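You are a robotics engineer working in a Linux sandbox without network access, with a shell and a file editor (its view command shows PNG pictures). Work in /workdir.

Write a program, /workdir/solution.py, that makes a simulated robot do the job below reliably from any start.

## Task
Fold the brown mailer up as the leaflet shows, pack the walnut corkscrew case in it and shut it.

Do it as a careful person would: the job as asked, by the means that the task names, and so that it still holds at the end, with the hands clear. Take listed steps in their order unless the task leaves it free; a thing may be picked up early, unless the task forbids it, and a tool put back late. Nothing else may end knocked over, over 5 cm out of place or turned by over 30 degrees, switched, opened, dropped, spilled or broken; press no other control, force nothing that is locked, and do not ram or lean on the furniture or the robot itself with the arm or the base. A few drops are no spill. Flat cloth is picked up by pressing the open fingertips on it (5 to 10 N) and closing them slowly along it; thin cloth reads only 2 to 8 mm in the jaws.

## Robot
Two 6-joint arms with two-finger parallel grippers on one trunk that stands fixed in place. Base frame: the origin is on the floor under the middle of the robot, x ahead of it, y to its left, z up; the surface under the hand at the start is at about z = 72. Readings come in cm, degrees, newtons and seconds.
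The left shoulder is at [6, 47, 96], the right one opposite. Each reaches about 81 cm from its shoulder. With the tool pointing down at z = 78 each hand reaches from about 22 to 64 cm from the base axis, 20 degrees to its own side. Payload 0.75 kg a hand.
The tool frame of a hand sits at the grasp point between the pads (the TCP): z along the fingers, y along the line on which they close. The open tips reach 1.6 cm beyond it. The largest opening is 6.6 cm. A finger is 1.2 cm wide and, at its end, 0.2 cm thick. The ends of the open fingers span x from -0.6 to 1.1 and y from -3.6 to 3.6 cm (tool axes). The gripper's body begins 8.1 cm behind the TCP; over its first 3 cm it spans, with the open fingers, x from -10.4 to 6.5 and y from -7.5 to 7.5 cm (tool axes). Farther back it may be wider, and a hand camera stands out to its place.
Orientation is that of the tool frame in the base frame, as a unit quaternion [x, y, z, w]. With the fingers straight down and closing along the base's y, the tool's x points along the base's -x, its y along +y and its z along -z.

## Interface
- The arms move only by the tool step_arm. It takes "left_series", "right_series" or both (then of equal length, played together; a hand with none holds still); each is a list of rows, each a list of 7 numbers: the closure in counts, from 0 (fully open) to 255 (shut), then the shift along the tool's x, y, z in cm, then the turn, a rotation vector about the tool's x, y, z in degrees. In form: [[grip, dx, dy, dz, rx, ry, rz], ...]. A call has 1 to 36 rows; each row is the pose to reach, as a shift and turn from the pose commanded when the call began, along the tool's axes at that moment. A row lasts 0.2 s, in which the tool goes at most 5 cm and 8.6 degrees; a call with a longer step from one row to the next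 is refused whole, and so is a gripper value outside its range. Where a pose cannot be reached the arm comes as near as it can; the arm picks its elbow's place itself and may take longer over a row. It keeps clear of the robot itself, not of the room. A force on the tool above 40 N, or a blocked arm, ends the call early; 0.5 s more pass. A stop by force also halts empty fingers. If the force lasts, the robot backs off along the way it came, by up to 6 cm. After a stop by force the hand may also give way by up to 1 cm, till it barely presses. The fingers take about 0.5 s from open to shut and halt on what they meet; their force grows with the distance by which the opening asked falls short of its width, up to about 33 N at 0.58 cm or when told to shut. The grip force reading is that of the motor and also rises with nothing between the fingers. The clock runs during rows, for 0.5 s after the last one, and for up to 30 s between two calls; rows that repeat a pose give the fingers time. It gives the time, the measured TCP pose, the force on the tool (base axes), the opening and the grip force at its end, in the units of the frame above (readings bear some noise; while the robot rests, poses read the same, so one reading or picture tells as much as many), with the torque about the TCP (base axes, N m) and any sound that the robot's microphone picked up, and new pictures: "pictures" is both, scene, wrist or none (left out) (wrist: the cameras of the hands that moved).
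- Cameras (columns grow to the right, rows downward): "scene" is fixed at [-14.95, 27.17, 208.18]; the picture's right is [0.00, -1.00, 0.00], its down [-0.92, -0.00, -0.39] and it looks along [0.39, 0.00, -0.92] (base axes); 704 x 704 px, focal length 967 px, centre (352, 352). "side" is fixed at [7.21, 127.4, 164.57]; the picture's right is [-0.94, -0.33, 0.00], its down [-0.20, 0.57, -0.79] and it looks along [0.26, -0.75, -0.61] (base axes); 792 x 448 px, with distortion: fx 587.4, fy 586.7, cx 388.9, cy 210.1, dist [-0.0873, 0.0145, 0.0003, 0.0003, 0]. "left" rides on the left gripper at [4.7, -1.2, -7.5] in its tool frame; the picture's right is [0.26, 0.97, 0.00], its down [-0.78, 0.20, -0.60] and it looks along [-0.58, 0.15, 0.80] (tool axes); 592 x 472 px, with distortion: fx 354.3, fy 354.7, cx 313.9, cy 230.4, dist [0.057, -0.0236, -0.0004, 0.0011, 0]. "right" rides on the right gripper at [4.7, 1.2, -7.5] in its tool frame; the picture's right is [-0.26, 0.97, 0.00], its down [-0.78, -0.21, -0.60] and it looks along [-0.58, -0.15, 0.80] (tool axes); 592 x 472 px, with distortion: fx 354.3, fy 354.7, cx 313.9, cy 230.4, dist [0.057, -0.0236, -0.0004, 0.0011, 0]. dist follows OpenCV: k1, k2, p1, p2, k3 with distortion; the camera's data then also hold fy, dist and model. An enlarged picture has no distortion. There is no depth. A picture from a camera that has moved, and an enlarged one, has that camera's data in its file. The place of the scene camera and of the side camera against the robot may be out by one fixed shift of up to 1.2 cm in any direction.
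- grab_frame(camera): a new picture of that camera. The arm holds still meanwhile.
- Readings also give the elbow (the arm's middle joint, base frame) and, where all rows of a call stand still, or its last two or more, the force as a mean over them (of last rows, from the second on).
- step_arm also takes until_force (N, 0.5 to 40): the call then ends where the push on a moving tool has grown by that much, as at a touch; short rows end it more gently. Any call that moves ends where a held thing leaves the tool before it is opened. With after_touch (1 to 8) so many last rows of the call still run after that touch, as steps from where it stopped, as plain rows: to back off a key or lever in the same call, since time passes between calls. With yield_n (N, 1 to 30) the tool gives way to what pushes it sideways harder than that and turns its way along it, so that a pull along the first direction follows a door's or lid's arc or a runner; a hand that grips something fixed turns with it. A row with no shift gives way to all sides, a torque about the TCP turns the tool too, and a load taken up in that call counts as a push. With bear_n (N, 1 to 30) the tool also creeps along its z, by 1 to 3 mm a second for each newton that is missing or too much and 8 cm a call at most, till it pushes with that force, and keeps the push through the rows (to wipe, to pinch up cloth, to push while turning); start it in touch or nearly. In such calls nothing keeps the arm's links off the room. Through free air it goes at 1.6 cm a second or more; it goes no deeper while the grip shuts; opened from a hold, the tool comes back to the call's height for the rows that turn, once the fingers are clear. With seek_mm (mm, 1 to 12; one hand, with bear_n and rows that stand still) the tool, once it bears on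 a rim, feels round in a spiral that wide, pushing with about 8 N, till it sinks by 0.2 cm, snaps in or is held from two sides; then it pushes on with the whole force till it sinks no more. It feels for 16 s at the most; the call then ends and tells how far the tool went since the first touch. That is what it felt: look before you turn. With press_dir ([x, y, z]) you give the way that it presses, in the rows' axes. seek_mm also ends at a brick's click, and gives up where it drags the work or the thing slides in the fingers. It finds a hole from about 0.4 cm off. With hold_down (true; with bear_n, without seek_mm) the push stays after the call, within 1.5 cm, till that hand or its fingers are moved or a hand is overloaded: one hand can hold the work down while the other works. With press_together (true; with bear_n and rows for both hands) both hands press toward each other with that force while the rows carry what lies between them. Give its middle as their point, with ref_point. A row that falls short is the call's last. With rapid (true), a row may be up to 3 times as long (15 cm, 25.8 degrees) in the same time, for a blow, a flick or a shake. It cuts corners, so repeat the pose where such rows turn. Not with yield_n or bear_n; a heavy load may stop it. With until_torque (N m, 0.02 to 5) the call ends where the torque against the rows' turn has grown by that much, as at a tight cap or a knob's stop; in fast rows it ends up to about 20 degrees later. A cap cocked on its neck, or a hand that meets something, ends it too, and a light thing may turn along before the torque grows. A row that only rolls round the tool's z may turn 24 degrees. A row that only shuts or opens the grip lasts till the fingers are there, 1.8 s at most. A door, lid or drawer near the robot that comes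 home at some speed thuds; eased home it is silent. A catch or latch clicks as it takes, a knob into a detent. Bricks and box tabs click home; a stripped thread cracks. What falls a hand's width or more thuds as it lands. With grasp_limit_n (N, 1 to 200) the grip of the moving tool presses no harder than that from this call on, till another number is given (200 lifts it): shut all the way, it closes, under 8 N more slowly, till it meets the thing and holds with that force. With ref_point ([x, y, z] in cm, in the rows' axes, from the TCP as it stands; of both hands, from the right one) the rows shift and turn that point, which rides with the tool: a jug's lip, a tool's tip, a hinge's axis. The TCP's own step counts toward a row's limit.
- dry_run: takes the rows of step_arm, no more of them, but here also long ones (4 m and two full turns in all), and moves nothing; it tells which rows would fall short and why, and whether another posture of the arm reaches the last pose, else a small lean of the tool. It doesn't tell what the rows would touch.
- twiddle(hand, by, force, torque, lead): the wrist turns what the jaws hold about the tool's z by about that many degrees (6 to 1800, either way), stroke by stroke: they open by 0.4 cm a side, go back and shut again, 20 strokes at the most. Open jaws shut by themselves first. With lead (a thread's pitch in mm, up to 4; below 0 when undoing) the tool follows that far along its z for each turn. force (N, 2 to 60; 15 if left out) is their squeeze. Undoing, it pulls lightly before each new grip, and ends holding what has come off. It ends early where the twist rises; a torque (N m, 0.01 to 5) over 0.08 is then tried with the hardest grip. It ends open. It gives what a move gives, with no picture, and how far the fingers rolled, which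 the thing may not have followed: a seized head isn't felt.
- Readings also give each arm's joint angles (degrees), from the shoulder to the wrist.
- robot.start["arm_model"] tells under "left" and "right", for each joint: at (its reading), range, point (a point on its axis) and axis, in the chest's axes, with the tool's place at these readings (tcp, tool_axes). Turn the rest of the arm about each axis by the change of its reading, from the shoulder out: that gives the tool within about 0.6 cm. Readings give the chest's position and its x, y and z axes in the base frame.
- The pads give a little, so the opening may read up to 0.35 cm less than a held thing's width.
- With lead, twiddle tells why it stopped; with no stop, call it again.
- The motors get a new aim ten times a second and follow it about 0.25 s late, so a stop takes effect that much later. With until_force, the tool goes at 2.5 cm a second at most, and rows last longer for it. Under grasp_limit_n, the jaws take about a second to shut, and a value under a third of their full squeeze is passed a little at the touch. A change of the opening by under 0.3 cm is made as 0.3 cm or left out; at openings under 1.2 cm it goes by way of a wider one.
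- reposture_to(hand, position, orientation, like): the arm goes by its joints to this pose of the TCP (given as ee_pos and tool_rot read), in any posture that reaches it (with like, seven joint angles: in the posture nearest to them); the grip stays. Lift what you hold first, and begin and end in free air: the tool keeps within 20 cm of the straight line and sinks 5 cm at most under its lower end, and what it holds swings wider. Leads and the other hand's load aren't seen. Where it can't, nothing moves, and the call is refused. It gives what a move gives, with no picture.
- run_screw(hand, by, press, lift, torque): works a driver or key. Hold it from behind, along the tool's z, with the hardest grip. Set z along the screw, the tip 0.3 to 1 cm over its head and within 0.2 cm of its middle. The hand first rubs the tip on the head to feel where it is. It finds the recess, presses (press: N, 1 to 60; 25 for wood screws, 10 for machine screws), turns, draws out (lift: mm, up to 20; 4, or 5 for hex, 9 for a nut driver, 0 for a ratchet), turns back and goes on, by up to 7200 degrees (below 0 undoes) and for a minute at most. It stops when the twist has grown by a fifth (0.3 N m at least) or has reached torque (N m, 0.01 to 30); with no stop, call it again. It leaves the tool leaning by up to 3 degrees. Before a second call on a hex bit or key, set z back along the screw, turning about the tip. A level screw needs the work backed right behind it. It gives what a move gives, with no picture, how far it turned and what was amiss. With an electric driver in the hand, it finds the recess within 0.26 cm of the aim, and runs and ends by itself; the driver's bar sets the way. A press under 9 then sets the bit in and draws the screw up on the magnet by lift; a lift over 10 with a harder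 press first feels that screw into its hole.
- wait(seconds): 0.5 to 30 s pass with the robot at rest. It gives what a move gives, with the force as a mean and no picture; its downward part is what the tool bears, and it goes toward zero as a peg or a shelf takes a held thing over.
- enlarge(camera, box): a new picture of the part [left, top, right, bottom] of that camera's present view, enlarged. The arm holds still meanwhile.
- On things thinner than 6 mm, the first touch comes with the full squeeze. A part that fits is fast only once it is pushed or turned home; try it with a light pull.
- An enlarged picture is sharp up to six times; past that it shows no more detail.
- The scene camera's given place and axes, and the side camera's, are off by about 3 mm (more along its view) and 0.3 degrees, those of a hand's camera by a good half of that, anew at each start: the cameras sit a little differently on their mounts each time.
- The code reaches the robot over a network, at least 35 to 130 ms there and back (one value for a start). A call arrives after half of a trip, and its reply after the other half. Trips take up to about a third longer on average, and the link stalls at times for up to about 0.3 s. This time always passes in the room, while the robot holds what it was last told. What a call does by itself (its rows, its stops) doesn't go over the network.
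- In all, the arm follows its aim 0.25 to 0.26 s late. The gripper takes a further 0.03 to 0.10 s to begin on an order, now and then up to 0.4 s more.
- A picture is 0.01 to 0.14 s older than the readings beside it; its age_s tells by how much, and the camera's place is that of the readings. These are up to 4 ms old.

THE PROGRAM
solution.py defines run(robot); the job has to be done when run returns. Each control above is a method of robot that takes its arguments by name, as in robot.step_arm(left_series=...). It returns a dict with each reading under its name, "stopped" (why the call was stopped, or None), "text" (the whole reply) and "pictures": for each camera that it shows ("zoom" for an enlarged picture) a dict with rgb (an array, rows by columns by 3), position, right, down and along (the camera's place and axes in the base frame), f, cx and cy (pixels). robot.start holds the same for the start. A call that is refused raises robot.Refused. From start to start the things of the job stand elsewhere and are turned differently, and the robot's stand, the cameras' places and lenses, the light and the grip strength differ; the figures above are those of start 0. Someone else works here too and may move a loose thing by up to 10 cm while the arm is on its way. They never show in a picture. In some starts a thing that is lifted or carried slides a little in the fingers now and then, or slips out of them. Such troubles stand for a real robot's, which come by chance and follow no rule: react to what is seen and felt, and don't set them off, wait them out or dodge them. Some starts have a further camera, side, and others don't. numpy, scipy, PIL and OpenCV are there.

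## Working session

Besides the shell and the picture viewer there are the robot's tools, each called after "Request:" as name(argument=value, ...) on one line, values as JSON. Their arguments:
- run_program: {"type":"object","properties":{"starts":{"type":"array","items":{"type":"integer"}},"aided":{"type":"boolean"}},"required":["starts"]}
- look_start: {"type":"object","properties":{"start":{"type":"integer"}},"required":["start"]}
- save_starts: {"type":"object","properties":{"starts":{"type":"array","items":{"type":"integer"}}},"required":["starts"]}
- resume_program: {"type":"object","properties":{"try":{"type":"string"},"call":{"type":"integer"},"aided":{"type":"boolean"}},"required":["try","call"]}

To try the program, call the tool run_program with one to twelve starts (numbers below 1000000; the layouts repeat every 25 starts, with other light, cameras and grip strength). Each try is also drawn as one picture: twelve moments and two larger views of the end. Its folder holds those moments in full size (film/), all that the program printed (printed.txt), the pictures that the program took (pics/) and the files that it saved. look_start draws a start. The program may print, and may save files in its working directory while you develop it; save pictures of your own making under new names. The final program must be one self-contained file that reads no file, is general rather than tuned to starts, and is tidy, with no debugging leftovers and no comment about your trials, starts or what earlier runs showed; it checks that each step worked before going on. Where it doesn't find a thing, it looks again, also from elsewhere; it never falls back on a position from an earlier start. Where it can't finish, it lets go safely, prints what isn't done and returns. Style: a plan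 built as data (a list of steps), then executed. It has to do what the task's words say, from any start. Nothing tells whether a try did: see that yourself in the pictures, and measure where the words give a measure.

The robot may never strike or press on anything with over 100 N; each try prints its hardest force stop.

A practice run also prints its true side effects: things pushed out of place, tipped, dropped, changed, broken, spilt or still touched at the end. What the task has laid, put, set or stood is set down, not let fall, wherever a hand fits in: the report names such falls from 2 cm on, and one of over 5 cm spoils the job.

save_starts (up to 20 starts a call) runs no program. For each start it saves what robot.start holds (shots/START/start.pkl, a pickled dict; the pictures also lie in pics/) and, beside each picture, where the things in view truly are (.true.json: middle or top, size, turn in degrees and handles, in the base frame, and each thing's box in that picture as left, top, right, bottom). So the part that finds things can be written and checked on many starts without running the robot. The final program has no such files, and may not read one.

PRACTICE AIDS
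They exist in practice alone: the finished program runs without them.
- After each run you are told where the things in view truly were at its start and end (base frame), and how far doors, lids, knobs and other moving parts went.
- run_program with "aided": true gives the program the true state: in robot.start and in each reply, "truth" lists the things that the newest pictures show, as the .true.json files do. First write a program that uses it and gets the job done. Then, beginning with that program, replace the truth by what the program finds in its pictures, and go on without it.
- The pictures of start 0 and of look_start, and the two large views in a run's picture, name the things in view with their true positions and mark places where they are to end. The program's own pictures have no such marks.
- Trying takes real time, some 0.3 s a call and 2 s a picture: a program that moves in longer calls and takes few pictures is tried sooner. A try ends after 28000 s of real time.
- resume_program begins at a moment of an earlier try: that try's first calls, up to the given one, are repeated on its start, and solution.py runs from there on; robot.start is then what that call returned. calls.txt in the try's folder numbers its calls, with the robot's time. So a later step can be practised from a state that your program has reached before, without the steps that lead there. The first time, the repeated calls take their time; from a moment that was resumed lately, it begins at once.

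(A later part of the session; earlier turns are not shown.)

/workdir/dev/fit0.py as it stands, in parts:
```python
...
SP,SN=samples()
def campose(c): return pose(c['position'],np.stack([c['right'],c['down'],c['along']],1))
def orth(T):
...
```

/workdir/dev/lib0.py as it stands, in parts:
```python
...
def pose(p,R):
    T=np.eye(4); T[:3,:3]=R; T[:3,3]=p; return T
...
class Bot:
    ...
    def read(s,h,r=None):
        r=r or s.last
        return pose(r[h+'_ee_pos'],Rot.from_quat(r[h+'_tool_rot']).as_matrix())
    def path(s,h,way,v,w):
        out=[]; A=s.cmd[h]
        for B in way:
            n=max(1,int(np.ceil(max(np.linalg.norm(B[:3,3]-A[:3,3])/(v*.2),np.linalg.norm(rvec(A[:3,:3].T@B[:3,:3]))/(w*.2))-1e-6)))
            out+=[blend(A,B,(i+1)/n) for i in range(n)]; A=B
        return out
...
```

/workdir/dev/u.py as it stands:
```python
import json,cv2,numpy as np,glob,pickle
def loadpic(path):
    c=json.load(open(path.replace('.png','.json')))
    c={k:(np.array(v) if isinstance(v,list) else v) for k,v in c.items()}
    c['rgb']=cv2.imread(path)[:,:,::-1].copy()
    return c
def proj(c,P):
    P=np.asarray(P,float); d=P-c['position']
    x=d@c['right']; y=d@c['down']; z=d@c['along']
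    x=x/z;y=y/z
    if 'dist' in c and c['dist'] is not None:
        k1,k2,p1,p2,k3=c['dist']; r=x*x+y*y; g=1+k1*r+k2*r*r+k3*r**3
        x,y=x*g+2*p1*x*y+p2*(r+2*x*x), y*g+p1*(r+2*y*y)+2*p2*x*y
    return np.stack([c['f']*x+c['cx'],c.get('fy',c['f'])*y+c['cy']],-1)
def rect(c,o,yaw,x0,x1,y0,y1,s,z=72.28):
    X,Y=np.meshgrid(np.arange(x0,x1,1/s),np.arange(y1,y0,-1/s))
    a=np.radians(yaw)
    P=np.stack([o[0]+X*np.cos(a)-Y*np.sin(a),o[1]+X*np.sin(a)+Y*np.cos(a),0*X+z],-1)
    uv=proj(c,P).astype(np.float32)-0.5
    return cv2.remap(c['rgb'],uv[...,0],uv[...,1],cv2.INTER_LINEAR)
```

```bash
cd /workdir; python3 - <<'E'
import sys; sys.path.insert(0,'dev')
from u import *
ims=[]
for s in range(25):
    c=loadpic(f'shots/{s}/pics/000_scene.png'); k=3
    im=rect(c,(0,0),-90,-65,40,5,90,k,72)[:,:,::-1].copy()
    for y in range(-60,41,20): cv2.line(im,((y+65)*k,0),((y+65)*k,999),(255,255,0) if y==0 else (150,150,150),1)
    for x in range(20,90,20): cv2.line(im,(0,(90-x)*k),(999,(90-x)*k),(150,150,150),1)
    cv2.putText(im,str(s),(5,245),0,.8,(0,255,255),2); ims.append(im)
cv2.imwrite('v/a.png',np.vstack([np.hstack(ims[i*5:i*5+5]) for i in range(5)]))
E
```

```text
(no output)
```

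View /workdir/v/a.png

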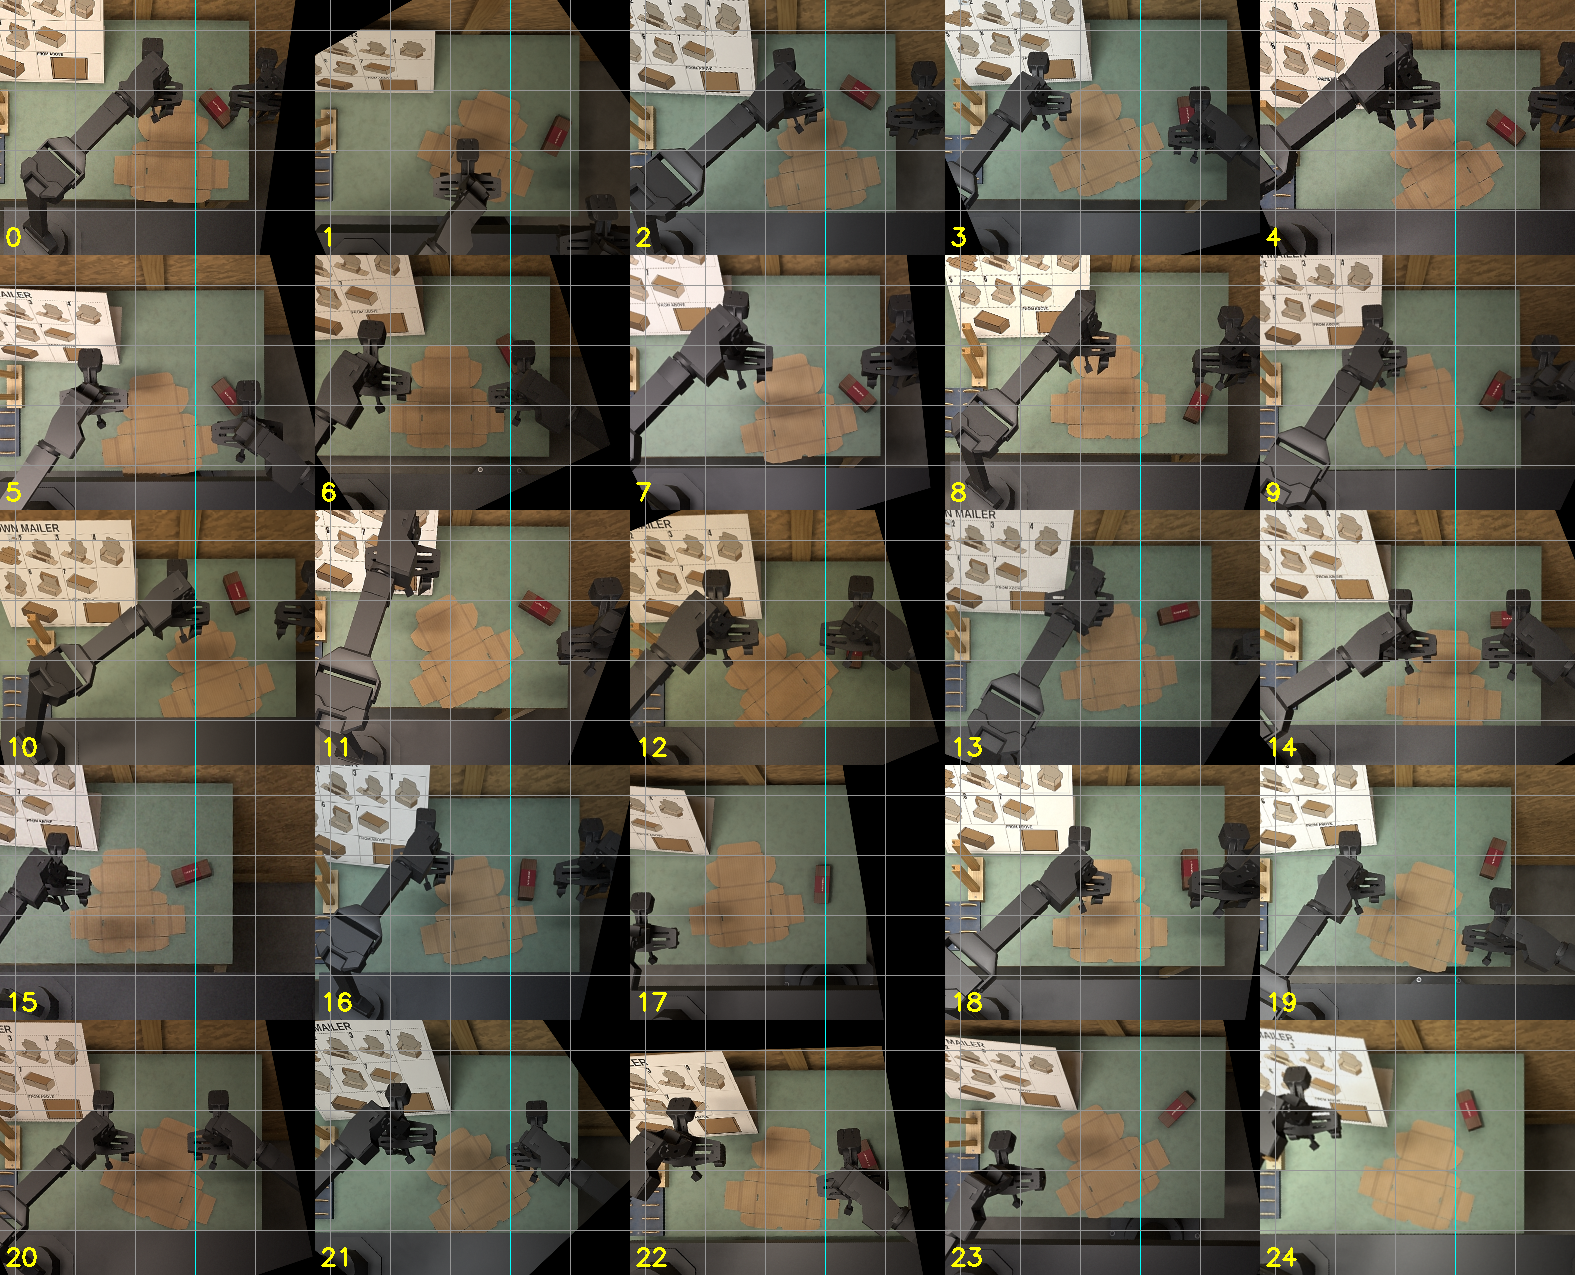

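```bash
cd /workdir; cat > dev/fit2.py <<'E'
from fit1 import *
from math import *
def Rz(a): c,s=cos(radians(a)),sin(radians(a)); return np.array([[c,-s,0],[s,c,0],[0,0,1.]])
def Ry(a): c,s=cos(radians(a)),sin(radians(a)); return np.array([[c,0,s],[0,1,0],[-s,0,c]])
L1,OFF,L2,L3=30.585,11.227,30.0,19.97
def FK(sg,q):
    A=Rz(sg*q[0]); B=A@Ry(q[1]+q[2]); R=B@Rz(sg*q[3])@Ry(q[4])@Rz(sg*q[5])
    return pose(np.array([6,-47*sg,96])+L1*(A@Ry(q[1]+OFF))[:,2]+L2*B[:,2]+L3*R[:,2],R)
def IK(sg,T,q0):
    w=T[:3,3]-L3*T[:3,2]-[6,-47*sg,96]; d=min(np.linalg.norm(w),L1+L2-1e-3)
    az=degrees(atan2(w[1],w[0])); el=degrees(atan2(hypot(w[0],w[1]),w[2]))
    q2=el-degrees(acos((L1*L1+d*d-L2*L2)/(2*L1*d)))-OFF; f=el+degrees(acos((L2*L2+d*d-L1*L1)/(2*L2*d)))
    M=(Rz(az)@Ry(f)).T@T[:3,:3]
    best=None
    for s in (1,-1):
        q=np.array([sg*az,q2,f-q2,sg*degrees(atan2(s*M[1,2],s*M[0,2])),s*degrees(acos(np.clip(M[2,2],-1,1))),sg*degrees(atan2(s*M[2,1],-s*M[2,0]))])
        if best is None or abs(q-q0).sum()<abs(best-q0).sum(): best=q
    return best
if __name__=='__main__':
 for run in ('005_start0','005_start18'):
    L=pickle.load(open(f'runs/{run}/log.pkl','rb')); pq={}
    for d in L:
        h=d.get('hand','right'); sg=-1 if h=='left' else 1
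        T=pose(d[h+'_ee_pos'],Rot.from_quat(d[h+'_tool_rot']).as_matrix()); q=np.delete(d[h+'_joint angles'],2)
        qm=IK(sg,T,q); qc=IK(sg,d['cmd'][h],q)
        print(h[0],'fkerr',(FK(sg,q)-T)[:3,3],'lag',qm-qc,'dir',np.round(q-pq.get(h,q)).astype(int)); pq[h]=q
E
python3 dev/fit2.py | head -36
```

```text
r fkerr [-0.07  0.01  0.02] lag [ 0.29 -0.58  0.32 -0.69 -0.21  0.52] dir [0 0 0 0 0 0]
r fkerr [ 0.03 -0.01  0.  ] lag [ 0.14 -0.57  0.37 -0.06 -0.13 -0.27] dir [  0   0   0   0   0 -91]
r fkerr [ 0.   -0.   -0.04] lag [ 0.13 -0.55  0.32 -0.15 -0.34 -0.17] dir [ 0  0  0  0  0 90]
r fkerr [0.03 0.01 0.03] lag [ 0.11 -0.44  0.36 -0.14 -0.49 -0.12] dir [  0   0   0   0   0 -90]
l fkerr [-0.03  0.04 -0.03] lag [ 0.07 -0.78  0.95 -0.05 -0.27  0.42] dir [0 0 0 0 0 0]
l fkerr [0.02 0.01 0.01] lag [ 0.07 -0.55  0.04  0.02 -0.36  0.39] dir [  0  10   6   0 -16   0]
l fkerr [-0.01  0.01 -0.  ] lag [ 0.24  0.71 -0.28 -0.64  0.05  0.85] dir [ -1  -8  20  11 -36 -11]
l fkerr [-0.03 -0.   -0.  ] lag [-0.19 -0.5   0.26 -0.15 -0.11 -0.  ] dir [  2  14 -42 -13  72  12]
l fkerr [-0.    0.02 -0.  ] lag [ 0.16  0.57 -0.2  -0.57  0.16  0.65] dir [ -1 -12  29   3 -46 -62]
l fkerr [ 0.01 -0.03  0.02] lag [-0.05  0.41 -0.02 -0.35  0.08  0.02] dir [  0   0   0   0   0 119]
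l fkerr [0.01 0.02 0.06] lag [-0.12 -0.32  0.24 -0.22 -0.04 -0.03] dir [ 10   8 -24  -2  25   6]
l fkerr [-0.07  0.01 -0.06] lag [-0.09 -0.38 -0.03 -0.15  0.29 -0.14] dir [ -20    2    5   21  -18 -123]
l fkerr [-0.01  0.01 -0.01] lag [-0.27  1.14 -0.25 -0.05  0.23 -0.28] dir [ 10 -12   4 -21  20  58]
r fkerr [-0.07 -0.01  0.03] lag [-0.03 -0.67  0.95 -0.25 -0.66  0.07] dir [ 17  10 -30 -32  32 173]
r fkerr [-0.01  0.    0.01] lag [-0.08 -0.49 -0.38 -0.36  0.13  0.12] dir [  0   6   8   0 -14   0]
r fkerr [ 0.03 -0.03 -0.  ] lag [-0.01  1.05 -0.2  -0.96  0.26  0.56] dir [  1 -12  29  -6 -41   6]
r fkerr [-0.04  0.02  0.03] lag [ 0.27 -0.42  2.56 -0.85 -4.52 -0.19] dir [ -1  34 -78   7  86  -6]
r fkerr [ 0.01 -0.02 -0.03] lag [-0.05  0.02  3.93 -0.67 -5.39  0.48] dir [  1 -30  65  -3 -64  62]
r fkerr [-0.03 -0.04 -0.01] lag [ 0.01 -0.11  3.64 -0.92 -5.9   0.73] dir [   0    0    0    0    0 -120]
r fkerr [0.03 0.01 0.03] lag [  0.17 -10.22  20.09  -1.43 -13.23  -0.05] dir [  6  20 -49   1  38 120]
r fkerr [-0.05  0.06  0.05] lag [-0.08 -2.09  4.77  0.8  -5.21 -1.76] dir [ -15   -9   27   16  -32 -112]
r fkerr [-0.02 -0.02 -0.07] lag [ 0.23 -2.19  7.17 -0.66 -7.02  0.34] dir [  9 -10   4 -15  21  51]
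l fkerr [-0.01  0.02 -0.  ] lag [-0.22 -0.48 -0.39 -0.03  0.03  0.13] dir [0 0 0 0 0 0]
l fkerr [0.01 0.04 0.  ] lag [-0.16 -0.29 -0.47 -0.18 -0.04  0.18] dir [  0  10   7   0 -17   0]
l fkerr [-0.   -0.    0.03] lag [ 0.14  0.76 -0.7  -1.06  0.73  1.11] dir [ -2  -8  20  19 -34 -20]
l fkerr [-0.01  0.01  0.03] lag [ 0.03 -0.27  0.27 -0.   -0.22  0.3 ] dir [  4  14 -41 -22  70  22]
l fkerr [-0.03 -0.04  0.03] lag [ 0.1   0.65 -0.42 -0.15  0.46  0.13] dir [ -2 -12  28   5 -45 -65]
l fkerr [ 0.03 -0.02 -0.02] lag [ 0.06  0.54 -0.24 -0.21  0.14  0.15] dir [  0   0   0   0   0 120]
l fkerr [-0.05 -0.01  0.01] lag [ 0.12 -0.39  0.46 -0.28 -0.1   0.12] dir [ 11   7 -22  -3  24   8]
l fkerr [-0.03 -0.05  0.  ] lag [ 0.03 -0.27  0.32  0.11 -0.21  0.09] dir [ -20    4    2   22  -16 -123]
l fkerr [-0.01  0.04 -0.04] lag [-0.12  0.66 -0.08  0.2  -0.4   0.03] dir [ 10 -13   5 -22  19  58]
r fkerr [ 0.05 -0.04 -0.01] lag [-0.01  0.47 -1.39  0.1   0.86  0.22] dir [0 0 0 0 0 0]
r fkerr [ 0.01 -0.04 -0.05] lag [-0.04 -0.17 -0.83  0.05  0.43  0.18] dir [  0   3  13   0 -16   0]
r fkerr [ 0.02 -0.    0.02] lag [-0.19  1.43 -0.65 -0.15  0.44  0.01] dir [  1 -14  35  -5 -44   4]
r fkerr [-0.04  0.   -0.01] lag [  0.42  -3.19   6.37  -1.25 -15.79  -0.1 ] dir [ -1  27 -67   5  71  -4]
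r fkerr [0.02 0.01 0.02] lag [  0.23  -2.53  12.91  -2.49 -21.48   2.24] dir [  1 -25  61  -4 -65  63]
```

```bash
cd /workdir; mkdir -p src state; cat > src/a_geom.py <<'E'
from math import acos, atan2, cos, degrees, hypot, radians, sin

import cv2
import numpy as np
from scipy.ndimage import map_coordinates
from scipy.optimize import least_squares
from scipy.spatial.transform import Rotation

TABLE = 72.0
HANDS = ("left", "right")
SIDE = {"left": -1, "right": 1}


class Failed(Exception):
    """A step did not work and cannot be made good."""


# ---------------------------------------------------------------- geometry

def unit(v):
    v = np.asarray(v, float)
    return v / np.linalg.norm(v)


def wrap(a, period=360.0):
    return (a + period / 2) % period - period / 2


def rot(vec):
    """Rotation matrix of a rotation vector in degrees."""
    return cv2.Rodrigues(np.radians(np.asarray(vec, float)))[0]


def rotvec(R):
    return np.degrees(Rotation.from_matrix(R).as_rotvec())


def rot_y(a):
    c, s = cos(radians(a)), sin(radians(a))
    return np.array([[c, 0, s], [0, 1, 0], [-s, 0, c]])


def rot_z(a):
    c, s = cos(radians(a)), sin(radians(a))
    return np.array([[c, -s, 0], [s, c, 0], [0, 0, 1]])


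def pose(p=(0, 0, 0), R=np.eye(3)):
    T = np.eye(4)
    T[:3, :3], T[:3, 3] = R, p
    return T


def inv(T):
    return pose(-T[:3, :3].T @ T[:3, 3], T[:3, :3].T)


def apply(T, points):
    return np.asarray(points, float) @ T[:3, :3].T + T[:3, 3]


def nudge(x):
    """Pose of a shift and a rotation vector."""
    return pose(x[:3], rot(x[3:6]))


def flat(x, y, yaw):
    """Pose of a thing that lies on the table."""
    return pose((x, y, TABLE), rot_z(yaw))


def yaw_of(T):
    return degrees(atan2(T[1, 0], T[0, 0]))


def aim(heading, lean, roll=0.0):
    """Tool axes: fingers down, leaning towards a heading; at roll 0 the jaws close across the heading."""
    return rot_z(heading) @ rot_y(180 - lean) @ rot_z(roll)


def blend(A, B, s):
    return pose(A[:3, 3] + s * (B[:3, 3] - A[:3, 3]), A[:3, :3] @ rot(s * rotvec(A[:3, :3].T @ B[:3, :3])))


def apart(A, B):
    """Distance and angle between two poses."""
    return np.linalg.norm(A[:3, 3] - B[:3, 3]), np.linalg.norm(rotvec(A[:3, :3].T @ B[:3, :3]))


E
cat > src/b_arm.py <<'E'
# ---------------------------------------------------------------- the arms

class Arm:
    """Kinematics of one arm, with the errors of its readings."""

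    LAG = np.array([0.12, 0.6, 0.3, 0.3, 0.2, 0.25])    # degrees by which friction holds each joint back

    def __init__(self, hand, start):
        model = start["arm_model"][hand]
        point = np.array(model["point"]) + start["chest position"]
        self.hand, self.side = hand, SIDE[hand]
        self.shoulder = point[1]
        upper = point[3] - point[1]
        self.upper = np.linalg.norm(upper)
        self.crook = degrees(acos(upper[2] / self.upper)) * np.sign(upper[0]) - model["at"][1]
        self.fore = np.linalg.norm(point[5] - point[3])
        self.tool = np.linalg.norm(np.array(model["tcp"]) + start["chest position"] - point[5])
        self.range = np.delete(model["range"], 2, 0)
        self.offset = np.zeros(6)       # true joint angles less the readings
        self.shift = np.zeros(3)        # true place of the shoulder less the nominal one
        self.mount = np.zeros(6)        # error of the hand camera's mount
        self.take(start)
        self.commanded = self.read.copy()
        self.goal = self.q.copy()       # readings that the last move aimed at
        self.drag = np.zeros(6)         # the way that each joint last moved
        self.grip = 0

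    def take(self, reply):
        self.read = pose(reply[self.hand + "_ee_pos"], Rotation.from_quat(reply[self.hand + "_tool_rot"]).as_matrix())
        self.q = np.delete(reply[self.hand + "_joint angles"], 2).astype(float)
        self.gap = reply[self.hand + "_finger_gap"]
        self.force = np.array(reply[self.hand + "_wrist_force"])

    def links(self, q):
        """Elbow, wrist and tool pose at nominal joint angles."""
        waist = rot_z(self.side * q[0])
        fore = waist @ rot_y(q[1] + q[2])
        R = fore @ rot_z(self.side * q[3]) @ rot_y(q[4]) @ rot_z(self.side * q[5])
        elbow = self.shoulder + self.upper * (waist @ rot_y(q[1] + self.crook))[:, 2]
        wrist = elbow + self.fore * fore[:, 2]
        return elbow, wrist, pose(wrist + self.tool * R[:, 2], R)

    def forward(self, q):
        return self.links(q)[2]

    def true_at(self, q, read=None):
        """Where the tool truly is at these readings."""
        T = pose(self.shift) @ self.forward(q + self.offset)
        return T if read is None else T @ inv(self.forward(q)) @ read

    def true(self):
        return self.true_at(self.q, self.read)

    def solve(self, T, near):
        """Readings at which the tool is truly at T, or None where it is out of reach."""
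        w = T[:3, 3] - self.tool * T[:3, 2] - self.shoulder - self.shift
        d = np.linalg.norm(w)
        if not 12 < d < self.upper + self.fore - 0.8:
            return None
        heading, drop = degrees(atan2(w[1], w[0])), degrees(atan2(hypot(w[0], w[1]), w[2]))
        lift = drop - degrees(acos((self.upper ** 2 + d * d - self.fore ** 2) / (2 * self.upper * d))) - self.crook
        fore = drop + degrees(acos((self.fore ** 2 + d * d - self.upper ** 2) / (2 * self.fore * d)))
        M = (rot_z(heading) @ rot_y(fore)).T @ T[:3, :3]
        found = []
        for s in (1, -1):
            q = np.array([self.side * heading, lift, fore - lift,
                          self.side * degrees(atan2(s * M[1, 2], s * M[0, 2])),
                          s * degrees(acos(np.clip(M[2, 2], -1, 1))),
                          self.side * degrees(atan2(s * M[2, 1], -s * M[2, 0]))]) - self.offset
            found.append(q)
        q = min(found, key=lambda c: np.abs(c - near)[3:].sum())
        return q if np.all(q > self.range[:, 0] + 2) and np.all(q < self.range[:, 1] - 2) else None


class Rig:
    """Both arms and the cameras."""

    def __init__(self, robot):
        self.robot = robot
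        self.arms = {h: Arm(h, robot.start) for h in HANDS}
        self.reply = robot.start

    def take(self, reply):
        self.reply = reply
        for arm in self.arms.values():
            arm.take(reply)
        return reply

    def joint_path(self, hand, way, speed, spin):
        """Joint readings, one set a row, along straight lines through the true poses of the way."""
        arm = self.arms[hand]
        q, A, path = arm.goal, arm.true_at(arm.goal), []
        for B in way:
            far, turn = apart(A, B)
            n = max(1, int(np.ceil(max(far / speed, turn / spin) / 0.2)))
            for i in range(1, n + 1):
                q = arm.solve(blend(A, B, i / n), q)
                if q is None:
                    raise Failed(f"the {hand} hand cannot reach {np.round(B[:3, 3], 1)}")
                path.append(q)
            A = B
        return path

    def swing_path(self, hand, q):
        """Joint readings, one set a row, along a straight line in joint space."""
        arm = self.arms[hand]
        fine = [arm.forward(arm.goal + s * (q - arm.goal)) for s in np.linspace(0, 1, 13)]
        far, turn = 12 * np.max([apart(A, B) for A, B in zip(fine, fine[1:])], 0)
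        n = max(2, int(np.ceil(max(far / 4.2, turn / 7.2, np.abs(q - arm.goal).max() / 10))))
        return [arm.goal + (q - arm.goal) * i / n for i in range(1, n + 1)]

    def play(self, paths, grips=None, **options):
        """Play joint paths together, leading each joint by its friction."""
        n = max(len(p) for p in paths.values())
        for first in range(0, n, 36):
            series = {}
            for hand, path in paths.items():
                arm = self.arms[hand]
                back, rows = inv(arm.commanded), []
                for i in range(first, min(first + 36, n)):
                    q = path[min(i, len(path) - 1)]
                    arm.drag = np.clip(arm.drag + (q - arm.goal) / 0.15, -1, 1)
                    arm.goal, arm.commanded = q, arm.forward(q + arm.LAG * arm.drag)
                    if grips and hand in grips:
                        arm.grip = grips[hand]
                    step = back @ arm.commanded
                    rows.append([int(arm.grip), *map(float, step[:3, 3]), *map(float, rotvec(step[:3, :3]))])
                series[hand + "_series"] = rows
            self.take(self.robot.step_arm(**series, **options))
            if self.reply["stopped"]:
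                for hand in paths:
                    arm = self.arms[hand]
                    arm.goal, arm.commanded, arm.drag = arm.q.copy(), arm.read.copy(), np.zeros(6)
                return False
        return True

    def move(self, ways, speed=12.0, spin=34.0, grips=None, **options):
        """Move the hands through true poses."""
        ways = {h: w if isinstance(w, list) else [w] for h, w in ways.items()}
        return self.play({h: self.joint_path(h, w, speed, spin) for h, w in ways.items()}, grips, **options)

    def swing(self, goals, grips=None):
        """Move the hands through free air to true poses."""
        paths = {}
        for hand, T in goals.items():
            q = self.arms[hand].solve(T, np.array([0, 0, 0, 0, 45, 0]))
            if q is None:
                raise Failed(f"the {hand} hand cannot reach {np.round(T[:3, 3], 1)}")
            paths[hand] = self.swing_path(hand, q)
        return self.play(paths, grips)

    def rest(self, hand, rows=1, grip=None, **options):
        return self.play({hand: [self.arms[hand].goal] * rows}, None if grip is None else {hand: grip}, **options)


E
cat > src/c_see.py <<'E'
# ---------------------------------------------------------------- pictures

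class View:
    """A picture with its camera."""

    def __init__(self, picture):
        self.rgb = np.asarray(picture["rgb"])
        self.f = np.array([picture["f"], picture.get("fy", picture["f"])])
        self.centre = np.array([picture["cx"], picture["cy"]]) - 0.5
        self.dist = picture.get("dist")
        axes = np.stack([picture["right"], picture["down"], picture["along"]], 1)
        self.pose = pose(picture["position"], Rotation.from_matrix(axes).as_matrix())
        self.size = np.array(self.rgb.shape[1::-1])
        image = cv2.GaussianBlur(self.rgb.astype(np.float32), (0, 0), 0.8)
        self.light = image.mean(2)
        self.warm = np.log((image[..., 0] + 6) / (image[..., 1] + 6))

    def project(self, points, camera=None):
        c = apply(inv(self.pose if camera is None else camera), points)
        depth = np.maximum(c[..., 2], 0.3 * np.linalg.norm(c, axis=-1))
        x, y = c[..., 0] / depth, c[..., 1] / depth
        if self.dist is not None:
            k1, k2, p1, p2, k3 = self.dist
            r = np.minimum(x * x + y * y, 2.0)
            g = 1 + r * (k1 + r * (k2 + r * k3))
            x, y = x * g + 2 * p1 * x * y + p2 * (r + 2 * x * x), y * g + p1 * (r + 2 * y * y) + 2 * p2 * x * y
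        return np.stack([x, y], -1) * self.f + self.centre

    def inside(self, uv, margin=3):
        return np.all((uv > margin) & (uv < self.size - margin), -1)

    @staticmethod
    def at(image, uv):
        return map_coordinates(image, [uv[..., 1], uv[..., 0]], order=1, mode="nearest")


CARD = 0.27     # thickness of the board
HALF_OUTLINE = [
    (0, -8.88), (0.55, -9.0), (0.9, -9.35), (1.07, -9.95), (8.6, -9.95), (8.6, -9.78), (10.75, -9.65), (13.28, -8.2),
    (13.28, -5.87), (12.9, -5.48), (13.72, -5.33), (13.72, -4.93), (14.3, -4.9), (18.97, -4.62), (18.97, -1),
    (19.25, -0.8), (19.25, 0.8), (18.97, 1), (18.97, 4.62), (14.3, 4.9), (13.72, 4.93), (13.72, 5.33), (12.9, 5.48),
    (13.28, 5.87), (13.28, 8.2), (10.75, 9.65), (8.6, 9.78), (8.6, 9.95), (7.8, 10), (7.8, 10.2), (8.4, 10.35),
    (9.2, 10.8), (10, 11.7), (10.8, 13), (11.63, 14.45), (11.63, 17.9), (7.8, 19.3), (7.8, 20), (7.27, 20),
    (7.27, 22.1), (7.1, 22.95), (6.68, 23.56), (6.05, 24), (5.2, 24.15), (0, 24.15)]
OUTLINE = np.array(HALF_OUTLINE + [(-x, y) for x, y in HALF_OUTLINE[-2:0:-1]])
SLOTS = [np.array([(x - 0.235, -1.08), (x - 0.235, 1.08), (x + 0.235, 1.08), (x + 0.235, -1.08)]) for x in (-8.2, 8.2)]


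def edge_points(polygons, height, step=0.3):
    """Points along the longer edges of polygons, with their outward normals."""
    points, normals = [], []
    for corners in polygons:
        for a, b in zip(corners, np.roll(corners, -1, 0)):
            length = np.linalg.norm(b - a)
            n = int(length / step) if length > 0.7 else 0
            for k in range(n):
                points.append([*(a + (b - a) * (k + 0.5) / n), height])
                normals.append([(b - a)[1] / length, (a - b)[0] / length, 0])
    return np.array(points), np.array(normals)


BLANK_EDGE = edge_points([OUTLINE] + SLOTS, CARD)


def plan_view(view, height, scale):
    """Pixels of a grid of table places, with the grid's first corner."""
    corner = np.array([5.0, -45.0])
    x, y = np.meshgrid(np.arange(0, 80, 1 / scale), np.arange(0, 105, 1 / scale))
    uv = view.project(np.stack([x + corner[0], y + corner[1], np.full_like(x, height)], -1))
    return uv, corner


def table_tone(warm, light):
    """The commonest tone among the greenest parts: that of the table."""
    tones = warm[light > 0.6 * np.median(light)]
    tones = tones[tones < np.percentile(tones, 10) + 0.08]
    return np.median(tones)


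def search_blank(view):
    """Rough pose of the flat blank, and how well its outline matches."""
    scale = 2
    uv, corner = plan_view(view, TABLE + CARD, scale)
    seen = view.inside(uv)
    warm, light = view.at(view.warm, uv), view.at(view.light, uv)
    tone = warm - table_tone(warm[seen], light[seen])
    score = ((tone > 0.27) & (tone < 0.65)).astype(np.float32) - (tone < 0.07) * (light > 0.7 * np.median(light[seen]))
    score = cv2.copyMakeBorder((score * seen).astype(np.float32), 60, 60, 60, 60, cv2.BORDER_CONSTANT)
    best = (-1, None)
    for yaw in range(0, 360, 3):
        inner = np.zeros((121, 121), np.uint8)
        cv2.fillPoly(inner, [np.int32((OUTLINE @ rot_z(yaw)[:2, :2].T * scale + 60) * 16)], 1, shift=4)
        ring = cv2.dilate(inner, np.ones((9, 9), np.uint8)) - inner
        shape = (inner / inner.sum() - ring / ring.sum()).astype(np.float32) / 2
        _, top, _, where = cv2.minMaxLoc(cv2.matchTemplate(score, shape, cv2.TM_CCORR))
        if top > best[0]:
            best = (top, flat(*(corner + np.array(where) / scale), yaw))
    return best[1], best[0]


def find_edges(view, camera, points, normals, reach):
    """Where the board truly ends near each model point: the points used, their pixels and the edges' normals."""
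    uv = view.project(points, camera)
    along = view.project(points + 0.02 * np.cross([0, 0, 1], normals), camera) - uv
    across = along[:, ::-1] * [1, -1] / (np.linalg.norm(along, axis=1)[:, None] + 1e-9)
    across *= np.sign(((view.project(points + 0.02 * normals, camera) - uv) * across).sum(1))[:, None]
    rays = points - camera[:3, 3]
    use = np.flatnonzero(view.inside(uv) & (rays @ camera[:3, 2] > 0.6 * np.linalg.norm(rays, axis=1)))
    if len(use) < 10:
        return use[:0], uv[:0], across[:0]
    steps = np.arange(-reach - 5, reach + 5.1, 0.5)
    line = uv[use, None] + steps[None, :, None] * across[use, None]
    warm, light = view.at(view.warm, line), view.at(view.light, line)
    red = np.maximum(warm - np.percentile(warm, 5) - 0.15, 0) * light
    fall = red[:, 8:-12] - red[:, 12:-8]
    fall = fall * (warm[:, :-20] - warm[:, 20:] > 0.2) * (light[:, 20:] > 0.45 * light[:, :-20])
    k = np.clip(fall.argmax(1), 1, fall.shape[1] - 2)
    a, b, c = (fall[np.arange(len(k)), k + i] for i in (-1, 0, 1))
    offset = steps[10:-10][k] + 0.25 * np.clip((a - c) / np.minimum(a - 2 * b + c, -1e-6), -1, 1)
    good = b > 0.06 * np.median(light[:, :-20])
    return use[good], (uv[use] + offset[:, None] * across[use])[good], across[use][good]


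def fit_outline(view, camera_of, spread, reaches):
    """Fit the parameters of a camera pose in the blank's frame to the blank's outline."""
    points, normals = BLANK_EDGE
    x, found = np.zeros(len(spread)), None
    for reach in reaches:
        use, uv, across = found = find_edges(view, camera_of(x), points, normals, reach)
        if len(use) < 25:
            return None

        def misfit(x):
            return np.r_[((view.project(points[use], camera_of(x)) - uv) * across).sum(1), x / spread]

        fit = least_squares(misfit, x, loss="cauchy", f_scale=max(0.7, reach / 5))
        x, close = fit.x, np.abs(fit.fun[:len(use)]) < 1.2
    return x, (points[found[0][close]], found[1][close], found[2][close])


E
cat > dev/t1.py <<'E'
import sys,pickle,json,time
exec(open('src/a_geom.py').read()+open('src/b_arm.py').read()+open('src/c_see.py').read())
np.set_printoptions(precision=2,suppress=True)
for s in range(25):
    st=pickle.load(open(f'shots/{s}/start.pkl','rb')); m=json.load(open(f'shots/{s}/pics/000_scene.true.json'))['things'][0]
    t=time.time(); v=View(st['pictures']['scene']); B,sc=search_blank(v)
    f=lambda x: inv(B@pose((x[0],x[1],x[3]),rot_z(x[2])))@v.pose
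    x,found=fit_outline(v,f,np.array([2,2,5,1.]),(8,4,2)); B2=B@pose((x[0],x[1],x[3]),rot_z(x[2]))
    print(s,round(sc,2),B2[:3,3]-m['centre'],round(wrap(yaw_of(B2)-m['yaw']),1),len(found[0]),round(time.time()-t,2),Arm('left',st).crook,Arm('right',st).crook)
E
python3 dev/t1.py
```

```text
0 0.71 [ 0.43  0.13 -1.07] -0.3 284 0.15 11.2335064224911 11.241430773170599
1 0.76 [-0.13  0.48  0.06] -0.7 345 0.13 11.236044820560258 11.221977197880229
2 0.79 [ 0.51 -0.52 -0.9 ] 0.2 322 0.14 11.221759684717235 11.218517400372633
3 0.86 [ 0.45 -0.64 -0.98] 0.2 381 0.14 11.22729886753762 11.22356587061595
4 0.75 [ 0.13 -0.09 -0.51] -0.3 296 0.13 11.220199803021757 11.22198253497757
5 0.7 [-0.27  0.07 -1.01] 0.4 273 0.13 11.226454718509354 11.233131188826704
6 0.86 [-0.22  0.15 -0.52] 0.1 370 0.13 11.217402757566424 11.241775115763147
7 0.78 [-0.29 -0.22 -0.33] -0.2 320 0.13 11.224615268495876 11.22439915536226
8 0.81 [ 0.92 -1.07 -0.68] -0.1 342 0.12 11.219365638014054 11.233041374922426
9 0.82 [ 0.63  0.74 -1.68] 0.5 361 0.13 11.220254911768581 11.233863067362893
10 0.72 [ 0.64 -0.5  -0.89] -0.1 283 0.14 11.229592780739946 11.229005716104183
11 0.86 [ 1.02 -0.91 -0.13] -0.4 384 0.13 11.225840094467484 11.227181623013262
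12 0.71 [-0.54  0.11 -0.28] -0.0 275 0.12 11.223045291858039 11.223739649495023
13 0.83 [-0.43 -0.46 -0.25] -0.4 349 0.12 11.2183362295367 11.23003876624233
14 0.66 [ 0.09 -0.42 -1.18] -0.6 278 0.13 11.226481297398397 11.228827327347874
15 0.83 [ 1.09  1.05 -1.5 ] -0.2 372 0.12 11.218477846369225 11.228783934134757
16 0.87 [ 0.46  0.14 -0.29] 0.3 372 0.12 11.226938247684634 11.222249449721431
17 0.92 [ 0.07 -0.43 -1.76] -0.2 406 0.13 11.234524917946462 11.229287442191712
18 0.75 [-0.04  0.01 -0.87] 0.4 348 0.13 11.227757457450467 11.232691437863753
19 0.71 [-0.16 -0.52 -1.8 ] 0.3 320 0.13 11.224147590304739 11.225416993807176
20 0.82 [ 0.52  0.9  -0.86] 0.0 349 0.13 11.22816236159972 11.221589985562744
21 0.75 [ 0.19  0.74 -0.95] 0.0 282 0.13 11.226849946180995 11.227835442222737
22 0.84 [ 0.02  0.58 -1.05] -0.2 366 0.13 11.22024487227845 11.224866586737622
23 0.88 [ 0.94  0.2  -0.33] -0.6 393 0.13 11.229405001950628 11.243394831301947
24 0.65 [ 0.9   0.58 -2.35] -0.1 390 0.12 11.226777102779259 11.226089415096737
```

```bash
cd /workdir; python3 - <<'E'
s=open('src/c_see.py').read()
s=s.replace("offset = steps[10:-10][k] + 0.25","offset = steps[10:-10][k] + 0.6 + 0.25")
open('src/c_see.py','w').write(s)
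E
cat > src/d_job.py <<'E'
# ---------------------------------------------------------------- looking and calibrating

class Eyes:
    """Finds things with the scene camera and calibrates the arms against the flat blank."""

    def __init__(self, rig):
        self.rig, self.robot = rig, rig.robot
        self.scene = View(rig.robot.start["pictures"]["scene"])
        self.camera = self.scene.pose       # the scene camera's pose, corrected once the blank is measured
        self.sights = {h: [] for h in HANDS}

    def grab(self):
        view = View(self.rig.take(self.robot.grab_frame(camera="scene"))["pictures"]["scene"])
        view.pose = self.camera
        return view

    def zoom(self, points):
        """An enlarged picture of the part of the scene that holds these points."""
        uv = self.scene.project(points, self.camera)
        middle, half = (uv.max(0) + uv.min(0)) / 2, (uv.max(0) - uv.min(0)).max() / 2 + 8
        half = min(max(half, self.scene.size.min() / 12), self.scene.size.min() / 2)
        middle = np.clip(middle, half, self.scene.size - half)
        box = [int(v) for v in (*(middle - half), *(middle + half))]
        view = View(self.robot.enlarge(camera="scene", box=box)["pictures"]["zoom"])
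        view.pose = self.camera
        return view

    def find_blank(self, first=False):
        """Pose of the flat blank."""
        rough, match = search_blank(self.grab())
        if match < 0.5:
            raise Failed("the flat mailer is not in sight")
        view = self.zoom(apply(rough, np.c_[OUTLINE, np.zeros(len(OUTLINE))]))

        def placed(x):
            return rough @ pose((x[0], x[1], 0), rot_z(x[2]))

        def camera(x):
            return pose(x[3] * view.pose[:3, 2]) @ view.pose if first else view.pose

        fit = fit_outline(view, lambda x: inv(placed(x)) @ camera(x), np.array([2, 2, 5, 1.0]), (20, 8, 4, 2))
        if fit is None:
            raise Failed("the mailer's outline is not clear")
        self.camera = camera(fit[0])
        return placed(fit[0])

    def sight(self, hand, blank):
        """Take a picture of the blank from the hand and add it to the arm's calibration."""
        arm = self.rig.arms[hand]
        view = View(self.rig.take(self.robot.grab_frame(camera=hand))["pictures"][hand])
        mount = inv(arm.read) @ view.pose
        guess = inv(blank) @ arm.true() @ mount @ nudge(arm.mount)
        if len(self.sights[hand]) < 2:
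            guess = self.line_up(view, guess)
        fit = fit_outline(view, lambda x: guess @ nudge(x), np.array([1, 1, 1, 3, 3, 3.0]), (30, 15, 7, 3, 2))
        if fit is None or len(fit[1][0]) < 60:
            return False
        points, uv, across = fit[1]
        self.sights[hand].append((view, arm.q, arm.read, mount, apply(blank, points), uv, across))
        self.calibrate(hand)
        return True

    @staticmethod
    def line_up(view, camera):
        """Turn a badly known camera till the blank's outline lies between board and table."""
        points, normals = BLANK_EDGE[0][:-14:3], BLANK_EDGE[1][:-14:3]
        tone = view.warm - table_tone(view.warm[::4, ::4], view.light[::4, ::4])
        score = ((tone > 0.25) * 1.0 - (tone < 0.1)) * (view.light > 0.45 * np.percentile(view.light, 80))

        def match(C):
            inner, outer = view.project(points - 0.6 * normals, C), view.project(points + 0.6 * normals, C)
            seen = view.inside(inner) & view.inside(outer)
            return (view.at(score, inner[seen]) - view.at(score, outer[seen])).sum()

        steps = np.arange(-9, 9.1, 1.5)
        return max((camera @ pose(R=rot([a, b, c])) for a in steps for b in steps for c in (-5, -2.5, 0, 2.5, 5)), key=match)

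    def calibrate(self, hand):
        arm = self.rig.arms[hand]
        spread = np.array([1, 1, 1, 3, 3, 3, 1, 1, 0.6, 0.15, 0.15, 0.15, 0.2, 0.2, 0.2])

        def misfit(x):
            arm.offset, arm.shift, arm.mount = x[:6], x[6:9], x[9:15]
            out = [x[:15] / spread, x[15:] / np.tile([0.04, 0.04, 0.04, 0.12, 0.12, 0.12], len(self.sights[hand]))]
            for own, (view, q, read, mount, points, uv, across) in zip(x[15:].reshape(-1, 6), self.sights[hand]):
                camera = arm.true_at(q, read) @ mount @ nudge(arm.mount) @ nudge(own)
                out.append(((view.project(points, camera) - uv) * across).sum(1) / 1.5)
            return np.concatenate(out)

        start = np.r_[arm.offset, arm.shift, arm.mount, np.zeros(6 * len(self.sights[hand]))]
        fit = least_squares(misfit, start, max_nfev=8)
        misfit(fit.x)
        self.residual = fit.x[15:].reshape(-1, 6)


def survey_poses(arm, blank):
    """Poses from which the hand's camera sees the blank, with the wrist turned various ways."""
    middle = apply(blank, [0, 4, 0])
    ray = middle - arm.shoulder
    heading = degrees(atan2(ray[1], ray[0]))
    poses = []
    for back, height, lean, roll in ((12, 21, 0, 0), (8, 16, 10, 55), (7, 12, 25, 0), (8, 16, 10, -55), (6, 19, -12, 0)):
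        R = aim(heading, lean, roll)
        for nearer in range(0, 24, 3):
            T = pose(middle + back * unit(R[:, 0] * [1, 1, 0]) - nearer * unit(ray * [1, 1, 0]) + [0, 0, height], R)
            T[0, 3] = max(T[0, 3], 25)
            if arm.solve(pose(2 * unit(ray)) @ T, arm.q) is not None:
                poses.append(T)
                break
    return poses


def parked(hand):
    return pose((29, -SIDE[hand] * 33, TABLE + 32), aim(SIDE[hand] * 31, 0))


E
cat > dev/devlib.py <<'E'
import pickle, time, os
np.set_printoptions(precision=2, suppress=True, linewidth=200)
LOG=[]
def say(*a):
    LOG.append(' '.join(str(x) for x in a))
    open('log.txt','a').write(LOG[-1]+'\n')
SHORT={'brown mailer '+k:v for k,v in {'front wall':'F','back wall':'B','lid':'lid','tuck flap':'tuck','left front ear':'lfe','right front ear':'rfe','left back ear':'lbe','right back ear':'rbe','left outer wall':'lo','left wall top':'lt','left inner wall':'li','right outer wall':'ro','right wall top':'rt','right inner wall':'ri','left lid wing':'lw','right lid wing':'rw'}.items()}
def angles(reply,least=1):
    T=reply.get('truth') or []
    m=[t for t in T if t['name']=='brown mailer']
    return ' '.join(f"{SHORT[t['name']]}={t['now']:.0f}" for t in sorted(T,key=lambda t:t['name']) if t['name'] in SHORT and abs(t['now'])>=least)+(f" @{m[0]['centre']} {m[0]['yaw']} t{m[0].get('tilt')}" if m else '')
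def snap(rig,eyes,name,centre,half=16,cams=('scene','side')):
    for cam in cams:
        c=rig.robot.start['pictures'][cam] if cam in rig.robot.start.get('pictures',{}) else CAMS[cam]
        v=View(c); uv=v.project(np.array(centre,float)); r=v.f[0]*half/np.linalg.norm(centre-v.pose[:3,3]); W,H=v.size; rx=r*W/H
        u=np.clip(uv[0],rx,W-rx); w=np.clip(uv[1],r,H-r)
        rep=rig.robot.enlarge(camera=cam,box=[int(u-rx),int(w-r),int(u+rx),int(w+r)])
        cv2.imwrite(f'{name}_{cam}.png',rep['pictures']['zoom']['rgb'][:,:,::-1])
    return rep
CAMS={}
def save_state(name,rig,eyes,**kw):
    st=dict(arms=rig.arms,camera=eyes.camera,cams={k:dict(v) for k,v in (rig.robot.start['pictures'] if not CAMS else CAMS).items()},kw=kw)
    st['arms']={h:dict(a.__dict__) for h,a in rig.arms.items()}
    pickle.dump(st,open(name+'.pkl','wb'))
    say('saved',name,'t',rig.reply['time'])
def load_state(path,robot):
    st=pickle.load(open(path,'rb')); CAMS.update(st['cams'])
    rig=Rig.__new__(Rig); rig.robot=robot; rig.reply=robot.start; rig.arms={}
    for h,d in st['arms'].items():
        a=Arm.__new__(Arm); a.__dict__.update(d); rig.arms[h]=a
    eyes=Eyes.__new__(Eyes); eyes.rig=rig; eyes.robot=robot; eyes.scene=View(CAMS['scene']); eyes.camera=st['camera']; eyes.sights={h:[] for h in HANDS}
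    return rig,eyes,st['kw']
TIP=np.array([0.25,0,1.6])
def tip(p,R,off=TIP): return pose(np.asarray(p,float)-R@off,R)
E
cat > dev/e3.py <<'E'
def run(robot):
    say(os.getcwd(), os.path.exists('/workdir/src'))
    rig=Rig(robot); eyes=Eyes(rig)
    rig.swing({h:parked(h) for h in HANDS})
    B=eyes.find_blank(first=True); say(B[:3,3],yaw_of(B),eyes.camera[:3,3]-eyes.scene.pose[:3,3])
    for h in HANDS:
        arm=rig.arms[h]
        for T in survey_poses(arm,B):
            rig.swing({h:T}); t=time.time(); ok=eyes.sight(h,B)
            say(h,ok,'lag',arm.q-arm.goal,'off',arm.offset,arm.shift,arm.mount,round(time.time()-t,1))
        say(eyes.residual)
        rig.swing({h:parked(h)})
    for h in HANDS:
        T=B@tip([SIDE[h]*10,0,22],aim(90+SIDE[h]*30,20)); rig.swing({h:T},{h:255})
    for h in HANDS:
        T=B@tip([SIDE[h]*10,0,12],aim(90+SIDE[h]*30,20)); rig.swing({h:T},{h:255})
    rig.take(robot.wait(seconds=0.5))
    save_state('s1',rig,eyes,B=B)
E
cat > b.sh <<'E'
#!/bin/bash
cd /workdir; cat src/[a-y]_*.py dev/devlib.py dev/$1.py > solution.py; python3 -m py_compile solution.py
E
chmod +x b.sh; ./b.sh e3
```

```text
(no output)
```

Request:
run_program(starts=[0], aided=true)

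```text
start 0: the program crashed; ended at 2 s after 2 calls; force stops 0; side effects: none; picture: runs/006_start0/film.png
truly, at the start (base frame, cm): brown mailer middle [32.6, 7.8, 72.1], turned -92.0 degrees; walnut corkscrew case middle [53.3, -6.8, 73.4], turned 40.0 degrees; brown mailer inside top [33.0, 7.8, 72.3], turned -92.0 degrees; brown mailer right back ear middle [39.7, -3.1, 72.1], turned to 0.0 degrees (shut 90.0, open 0.0); brown mailer right inner wall middle [32.1, -8.8, 72.1], turned to 0.0 degrees (shut 90.0, open 0.0); brown mailer right wall top middle [32.1, -6.1, 72.1], turned to 0.0 degrees (shut 90.0, open 0.0); brown mailer right outer wall middle [32.2, -3.4, 72.1], turned to -0.0 degrees (shut 90.0, open 0.0); brown mailer right lid wing middle [47.4, -2.1, 72.1], turned to 0.0 degrees (shut 90.0, open 0.0); brown mailer right front ear middle [24.9, -2.6, 72.1], turned to -0.0 degrees (shut 90.0, open 0.0); brown mailer back wall middle [40.2, 7.6, 72.1], turned to -0.0 degrees (shut 90.0, open 0.0); brown mailer lid middle [47.6, 7.3, 72.1], turned to -0.0 degrees (shut 90.0, open 0.0); brown mailer left back ear middle [40.4, 18.3, 72.1], turned to 0.0 degrees (shut 90.0, open 0.0); brown mailer left outer wall middle [33.0, 19.1, 72.1], turned to -0.0 degrees (shut 90.0, open 0.0); brown mailer left wall top middle [33.1, 21.8, 72.1], turned to -0.0 degrees (shut 90.0, open 0.0); brown mailer left inner wall middle [33.2, 24.5, 72.1], turned to 0.0 degrees (shut 90.0, open 0.0); brown mailer tuck flap middle [54.6, 7.0, 72.1], turned to 0.0 degrees (shut 90.0, open 0.0)
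truly, at the end (base frame, cm): brown mailer middle [32.6, 7.8, 72.1], turned -92.0 degrees; walnut corkscrew case middle [53.3, -6.8, 73.4], turned 40.0 degrees; brown mailer inside top [33.0, 7.8, 72.3], turned -92.0 degrees; brown mailer left inner wall middle [33.2, 24.5, 72.1], turned to 0.0 degrees (shut 90.0, open 0.0); brown mailer left wall top middle [33.1, 21.8, 72.1], turned to -0.0 degrees (shut 90.0, open 0.0); brown mailer left outer wall middle [33.0, 19.1, 72.1], turned to -0.0 degrees (shut 90.0, open 0.0); brown mailer left front ear middle [25.6, 18.8, 72.1], turned to -0.0 degrees (shut 90.0, open 0.0); brown mailer left back ear middle [40.4, 18.3, 72.1], turned to 0.0 degrees (shut 90.0, open 0.0); brown mailer right inner wall middle [32.1, -8.8, 72.1], turned to 0.0 degrees (shut 90.0, open 0.0); brown mailer left lid wing middle [48.0, 16.7, 72.1], turned to 0.0 degrees (shut 90.0, open 0.0); brown mailer front wall middle [25.1, 8.1, 72.1], turned to 0.0 degrees (shut 90.0, open 0.0); brown mailer right wall top middle [32.1, -6.1, 72.1], turned to 0.0 degrees (shut 90.0, open 0.0); brown mailer back wall middle [40.2, 7.6, 72.1], turned to -0.0 degrees (shut 90.0, open 0.0); grooved oak batten middle [48.0, 64.0, 81.1], turned -90.0 degrees; brown mailer right outer wall middle [32.2, -3.4, 72.1], turned to -0.0 degrees (shut 90.0, open 0.0); brown mailer right front ear middle [24.9, -2.6, 72.1], turned to -0.0 degrees (shut 90.0, open 0.0)
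truly, parts that move: brown mailer right back ear turns from 90 (shut) to 0 (open) degrees: 0 at the start, 0 to 0 on the way, 0 at the end; brown mailer right inner wall turns from 90 (shut) to 0 (open) degrees: 0 at the start, 0 to 0 on the way, 0 at the end; brown mailer right wall top turns from 90 (shut) to 0 (open) degrees: 0 at the start, 0 to 0 on the way, 0 at the end; brown mailer right outer wall turns from 90 (shut) to 0 (open) degrees: -0 at the start, -0 to -0 on the way, -0 at the end; brown mailer right lid wing turns from 90 (shut) to 0 (open) degrees: 0 at the start, 0 to 0 on the way, 0 at the end; brown mailer right front ear turns from 90 (shut) to 0 (open) degrees: -0 at the start, -0 to -0 on the way, -0 at the end; brown mailer back wall turns from 90 (shut) to 0 (open) degrees: -0 at the start, -0 to -0 on the way, -0 at the end; brown mailer lid turns from 90 (shut) to 0 (open) degrees: -0 at the start, -0 to -0 on the way, -0 at the end
Traceback (most recent call last):
  File "solution.py", line 539, in run
    B=eyes.find_blank(first=True); say(B[:3,3],yaw_of(B),eyes.camera[:3,3]-eyes.scene.pose[:3,3])
  File "solution.py", line 414, in find_blank
    rough, match = search_blank(self.grab())
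                                ~~~~~~~~~^^
  File "solution.py", line 397, in grab
    view = View(self.rig.take(self.robot.grab_frame(camera="scene"))["pictures"]["scene"])
                ~~~~~~~~~~~~~^^^^^^^^^^^^^^^^^^^^^^^^^^^^^^^^^^^^^^^
  File "solution.py", line 175, in take
    arm.take(reply)
    ~~~~~~~~^^^^^^^
  File "solution.py", line 118, in take
    self.read = pose(reply[self.hand + "_ee_pos"], Rotation.from_quat(reply[self.hand + "_tool_rot"]).as_matrix())
                     ~~~~~^^^^^^^^^^^^^^^^^^^^^^^
KeyError: 'left_ee_pos'
```

```bash
cd /workdir; d=$(ls -d runs/* | tail -1); cat $d/log.txt; tail -3 $d/calls.txt
```

```text
/workdir/runs/006_start0 True
1 2.2 s step_arm
2 2.3 s grab_frame
```

```bash
cd /workdir; sed -i 's/View(self.rig.take(self.robot.grab_frame(camera="scene"))/View(self.robot.grab_frame(camera="scene")/; s/View(self.rig.take(self.robot.grab_frame(camera=hand))/View(self.robot.grab_frame(camera=hand)/' src/d_job.py; ./b.sh e3
```

```text
(no output)
```

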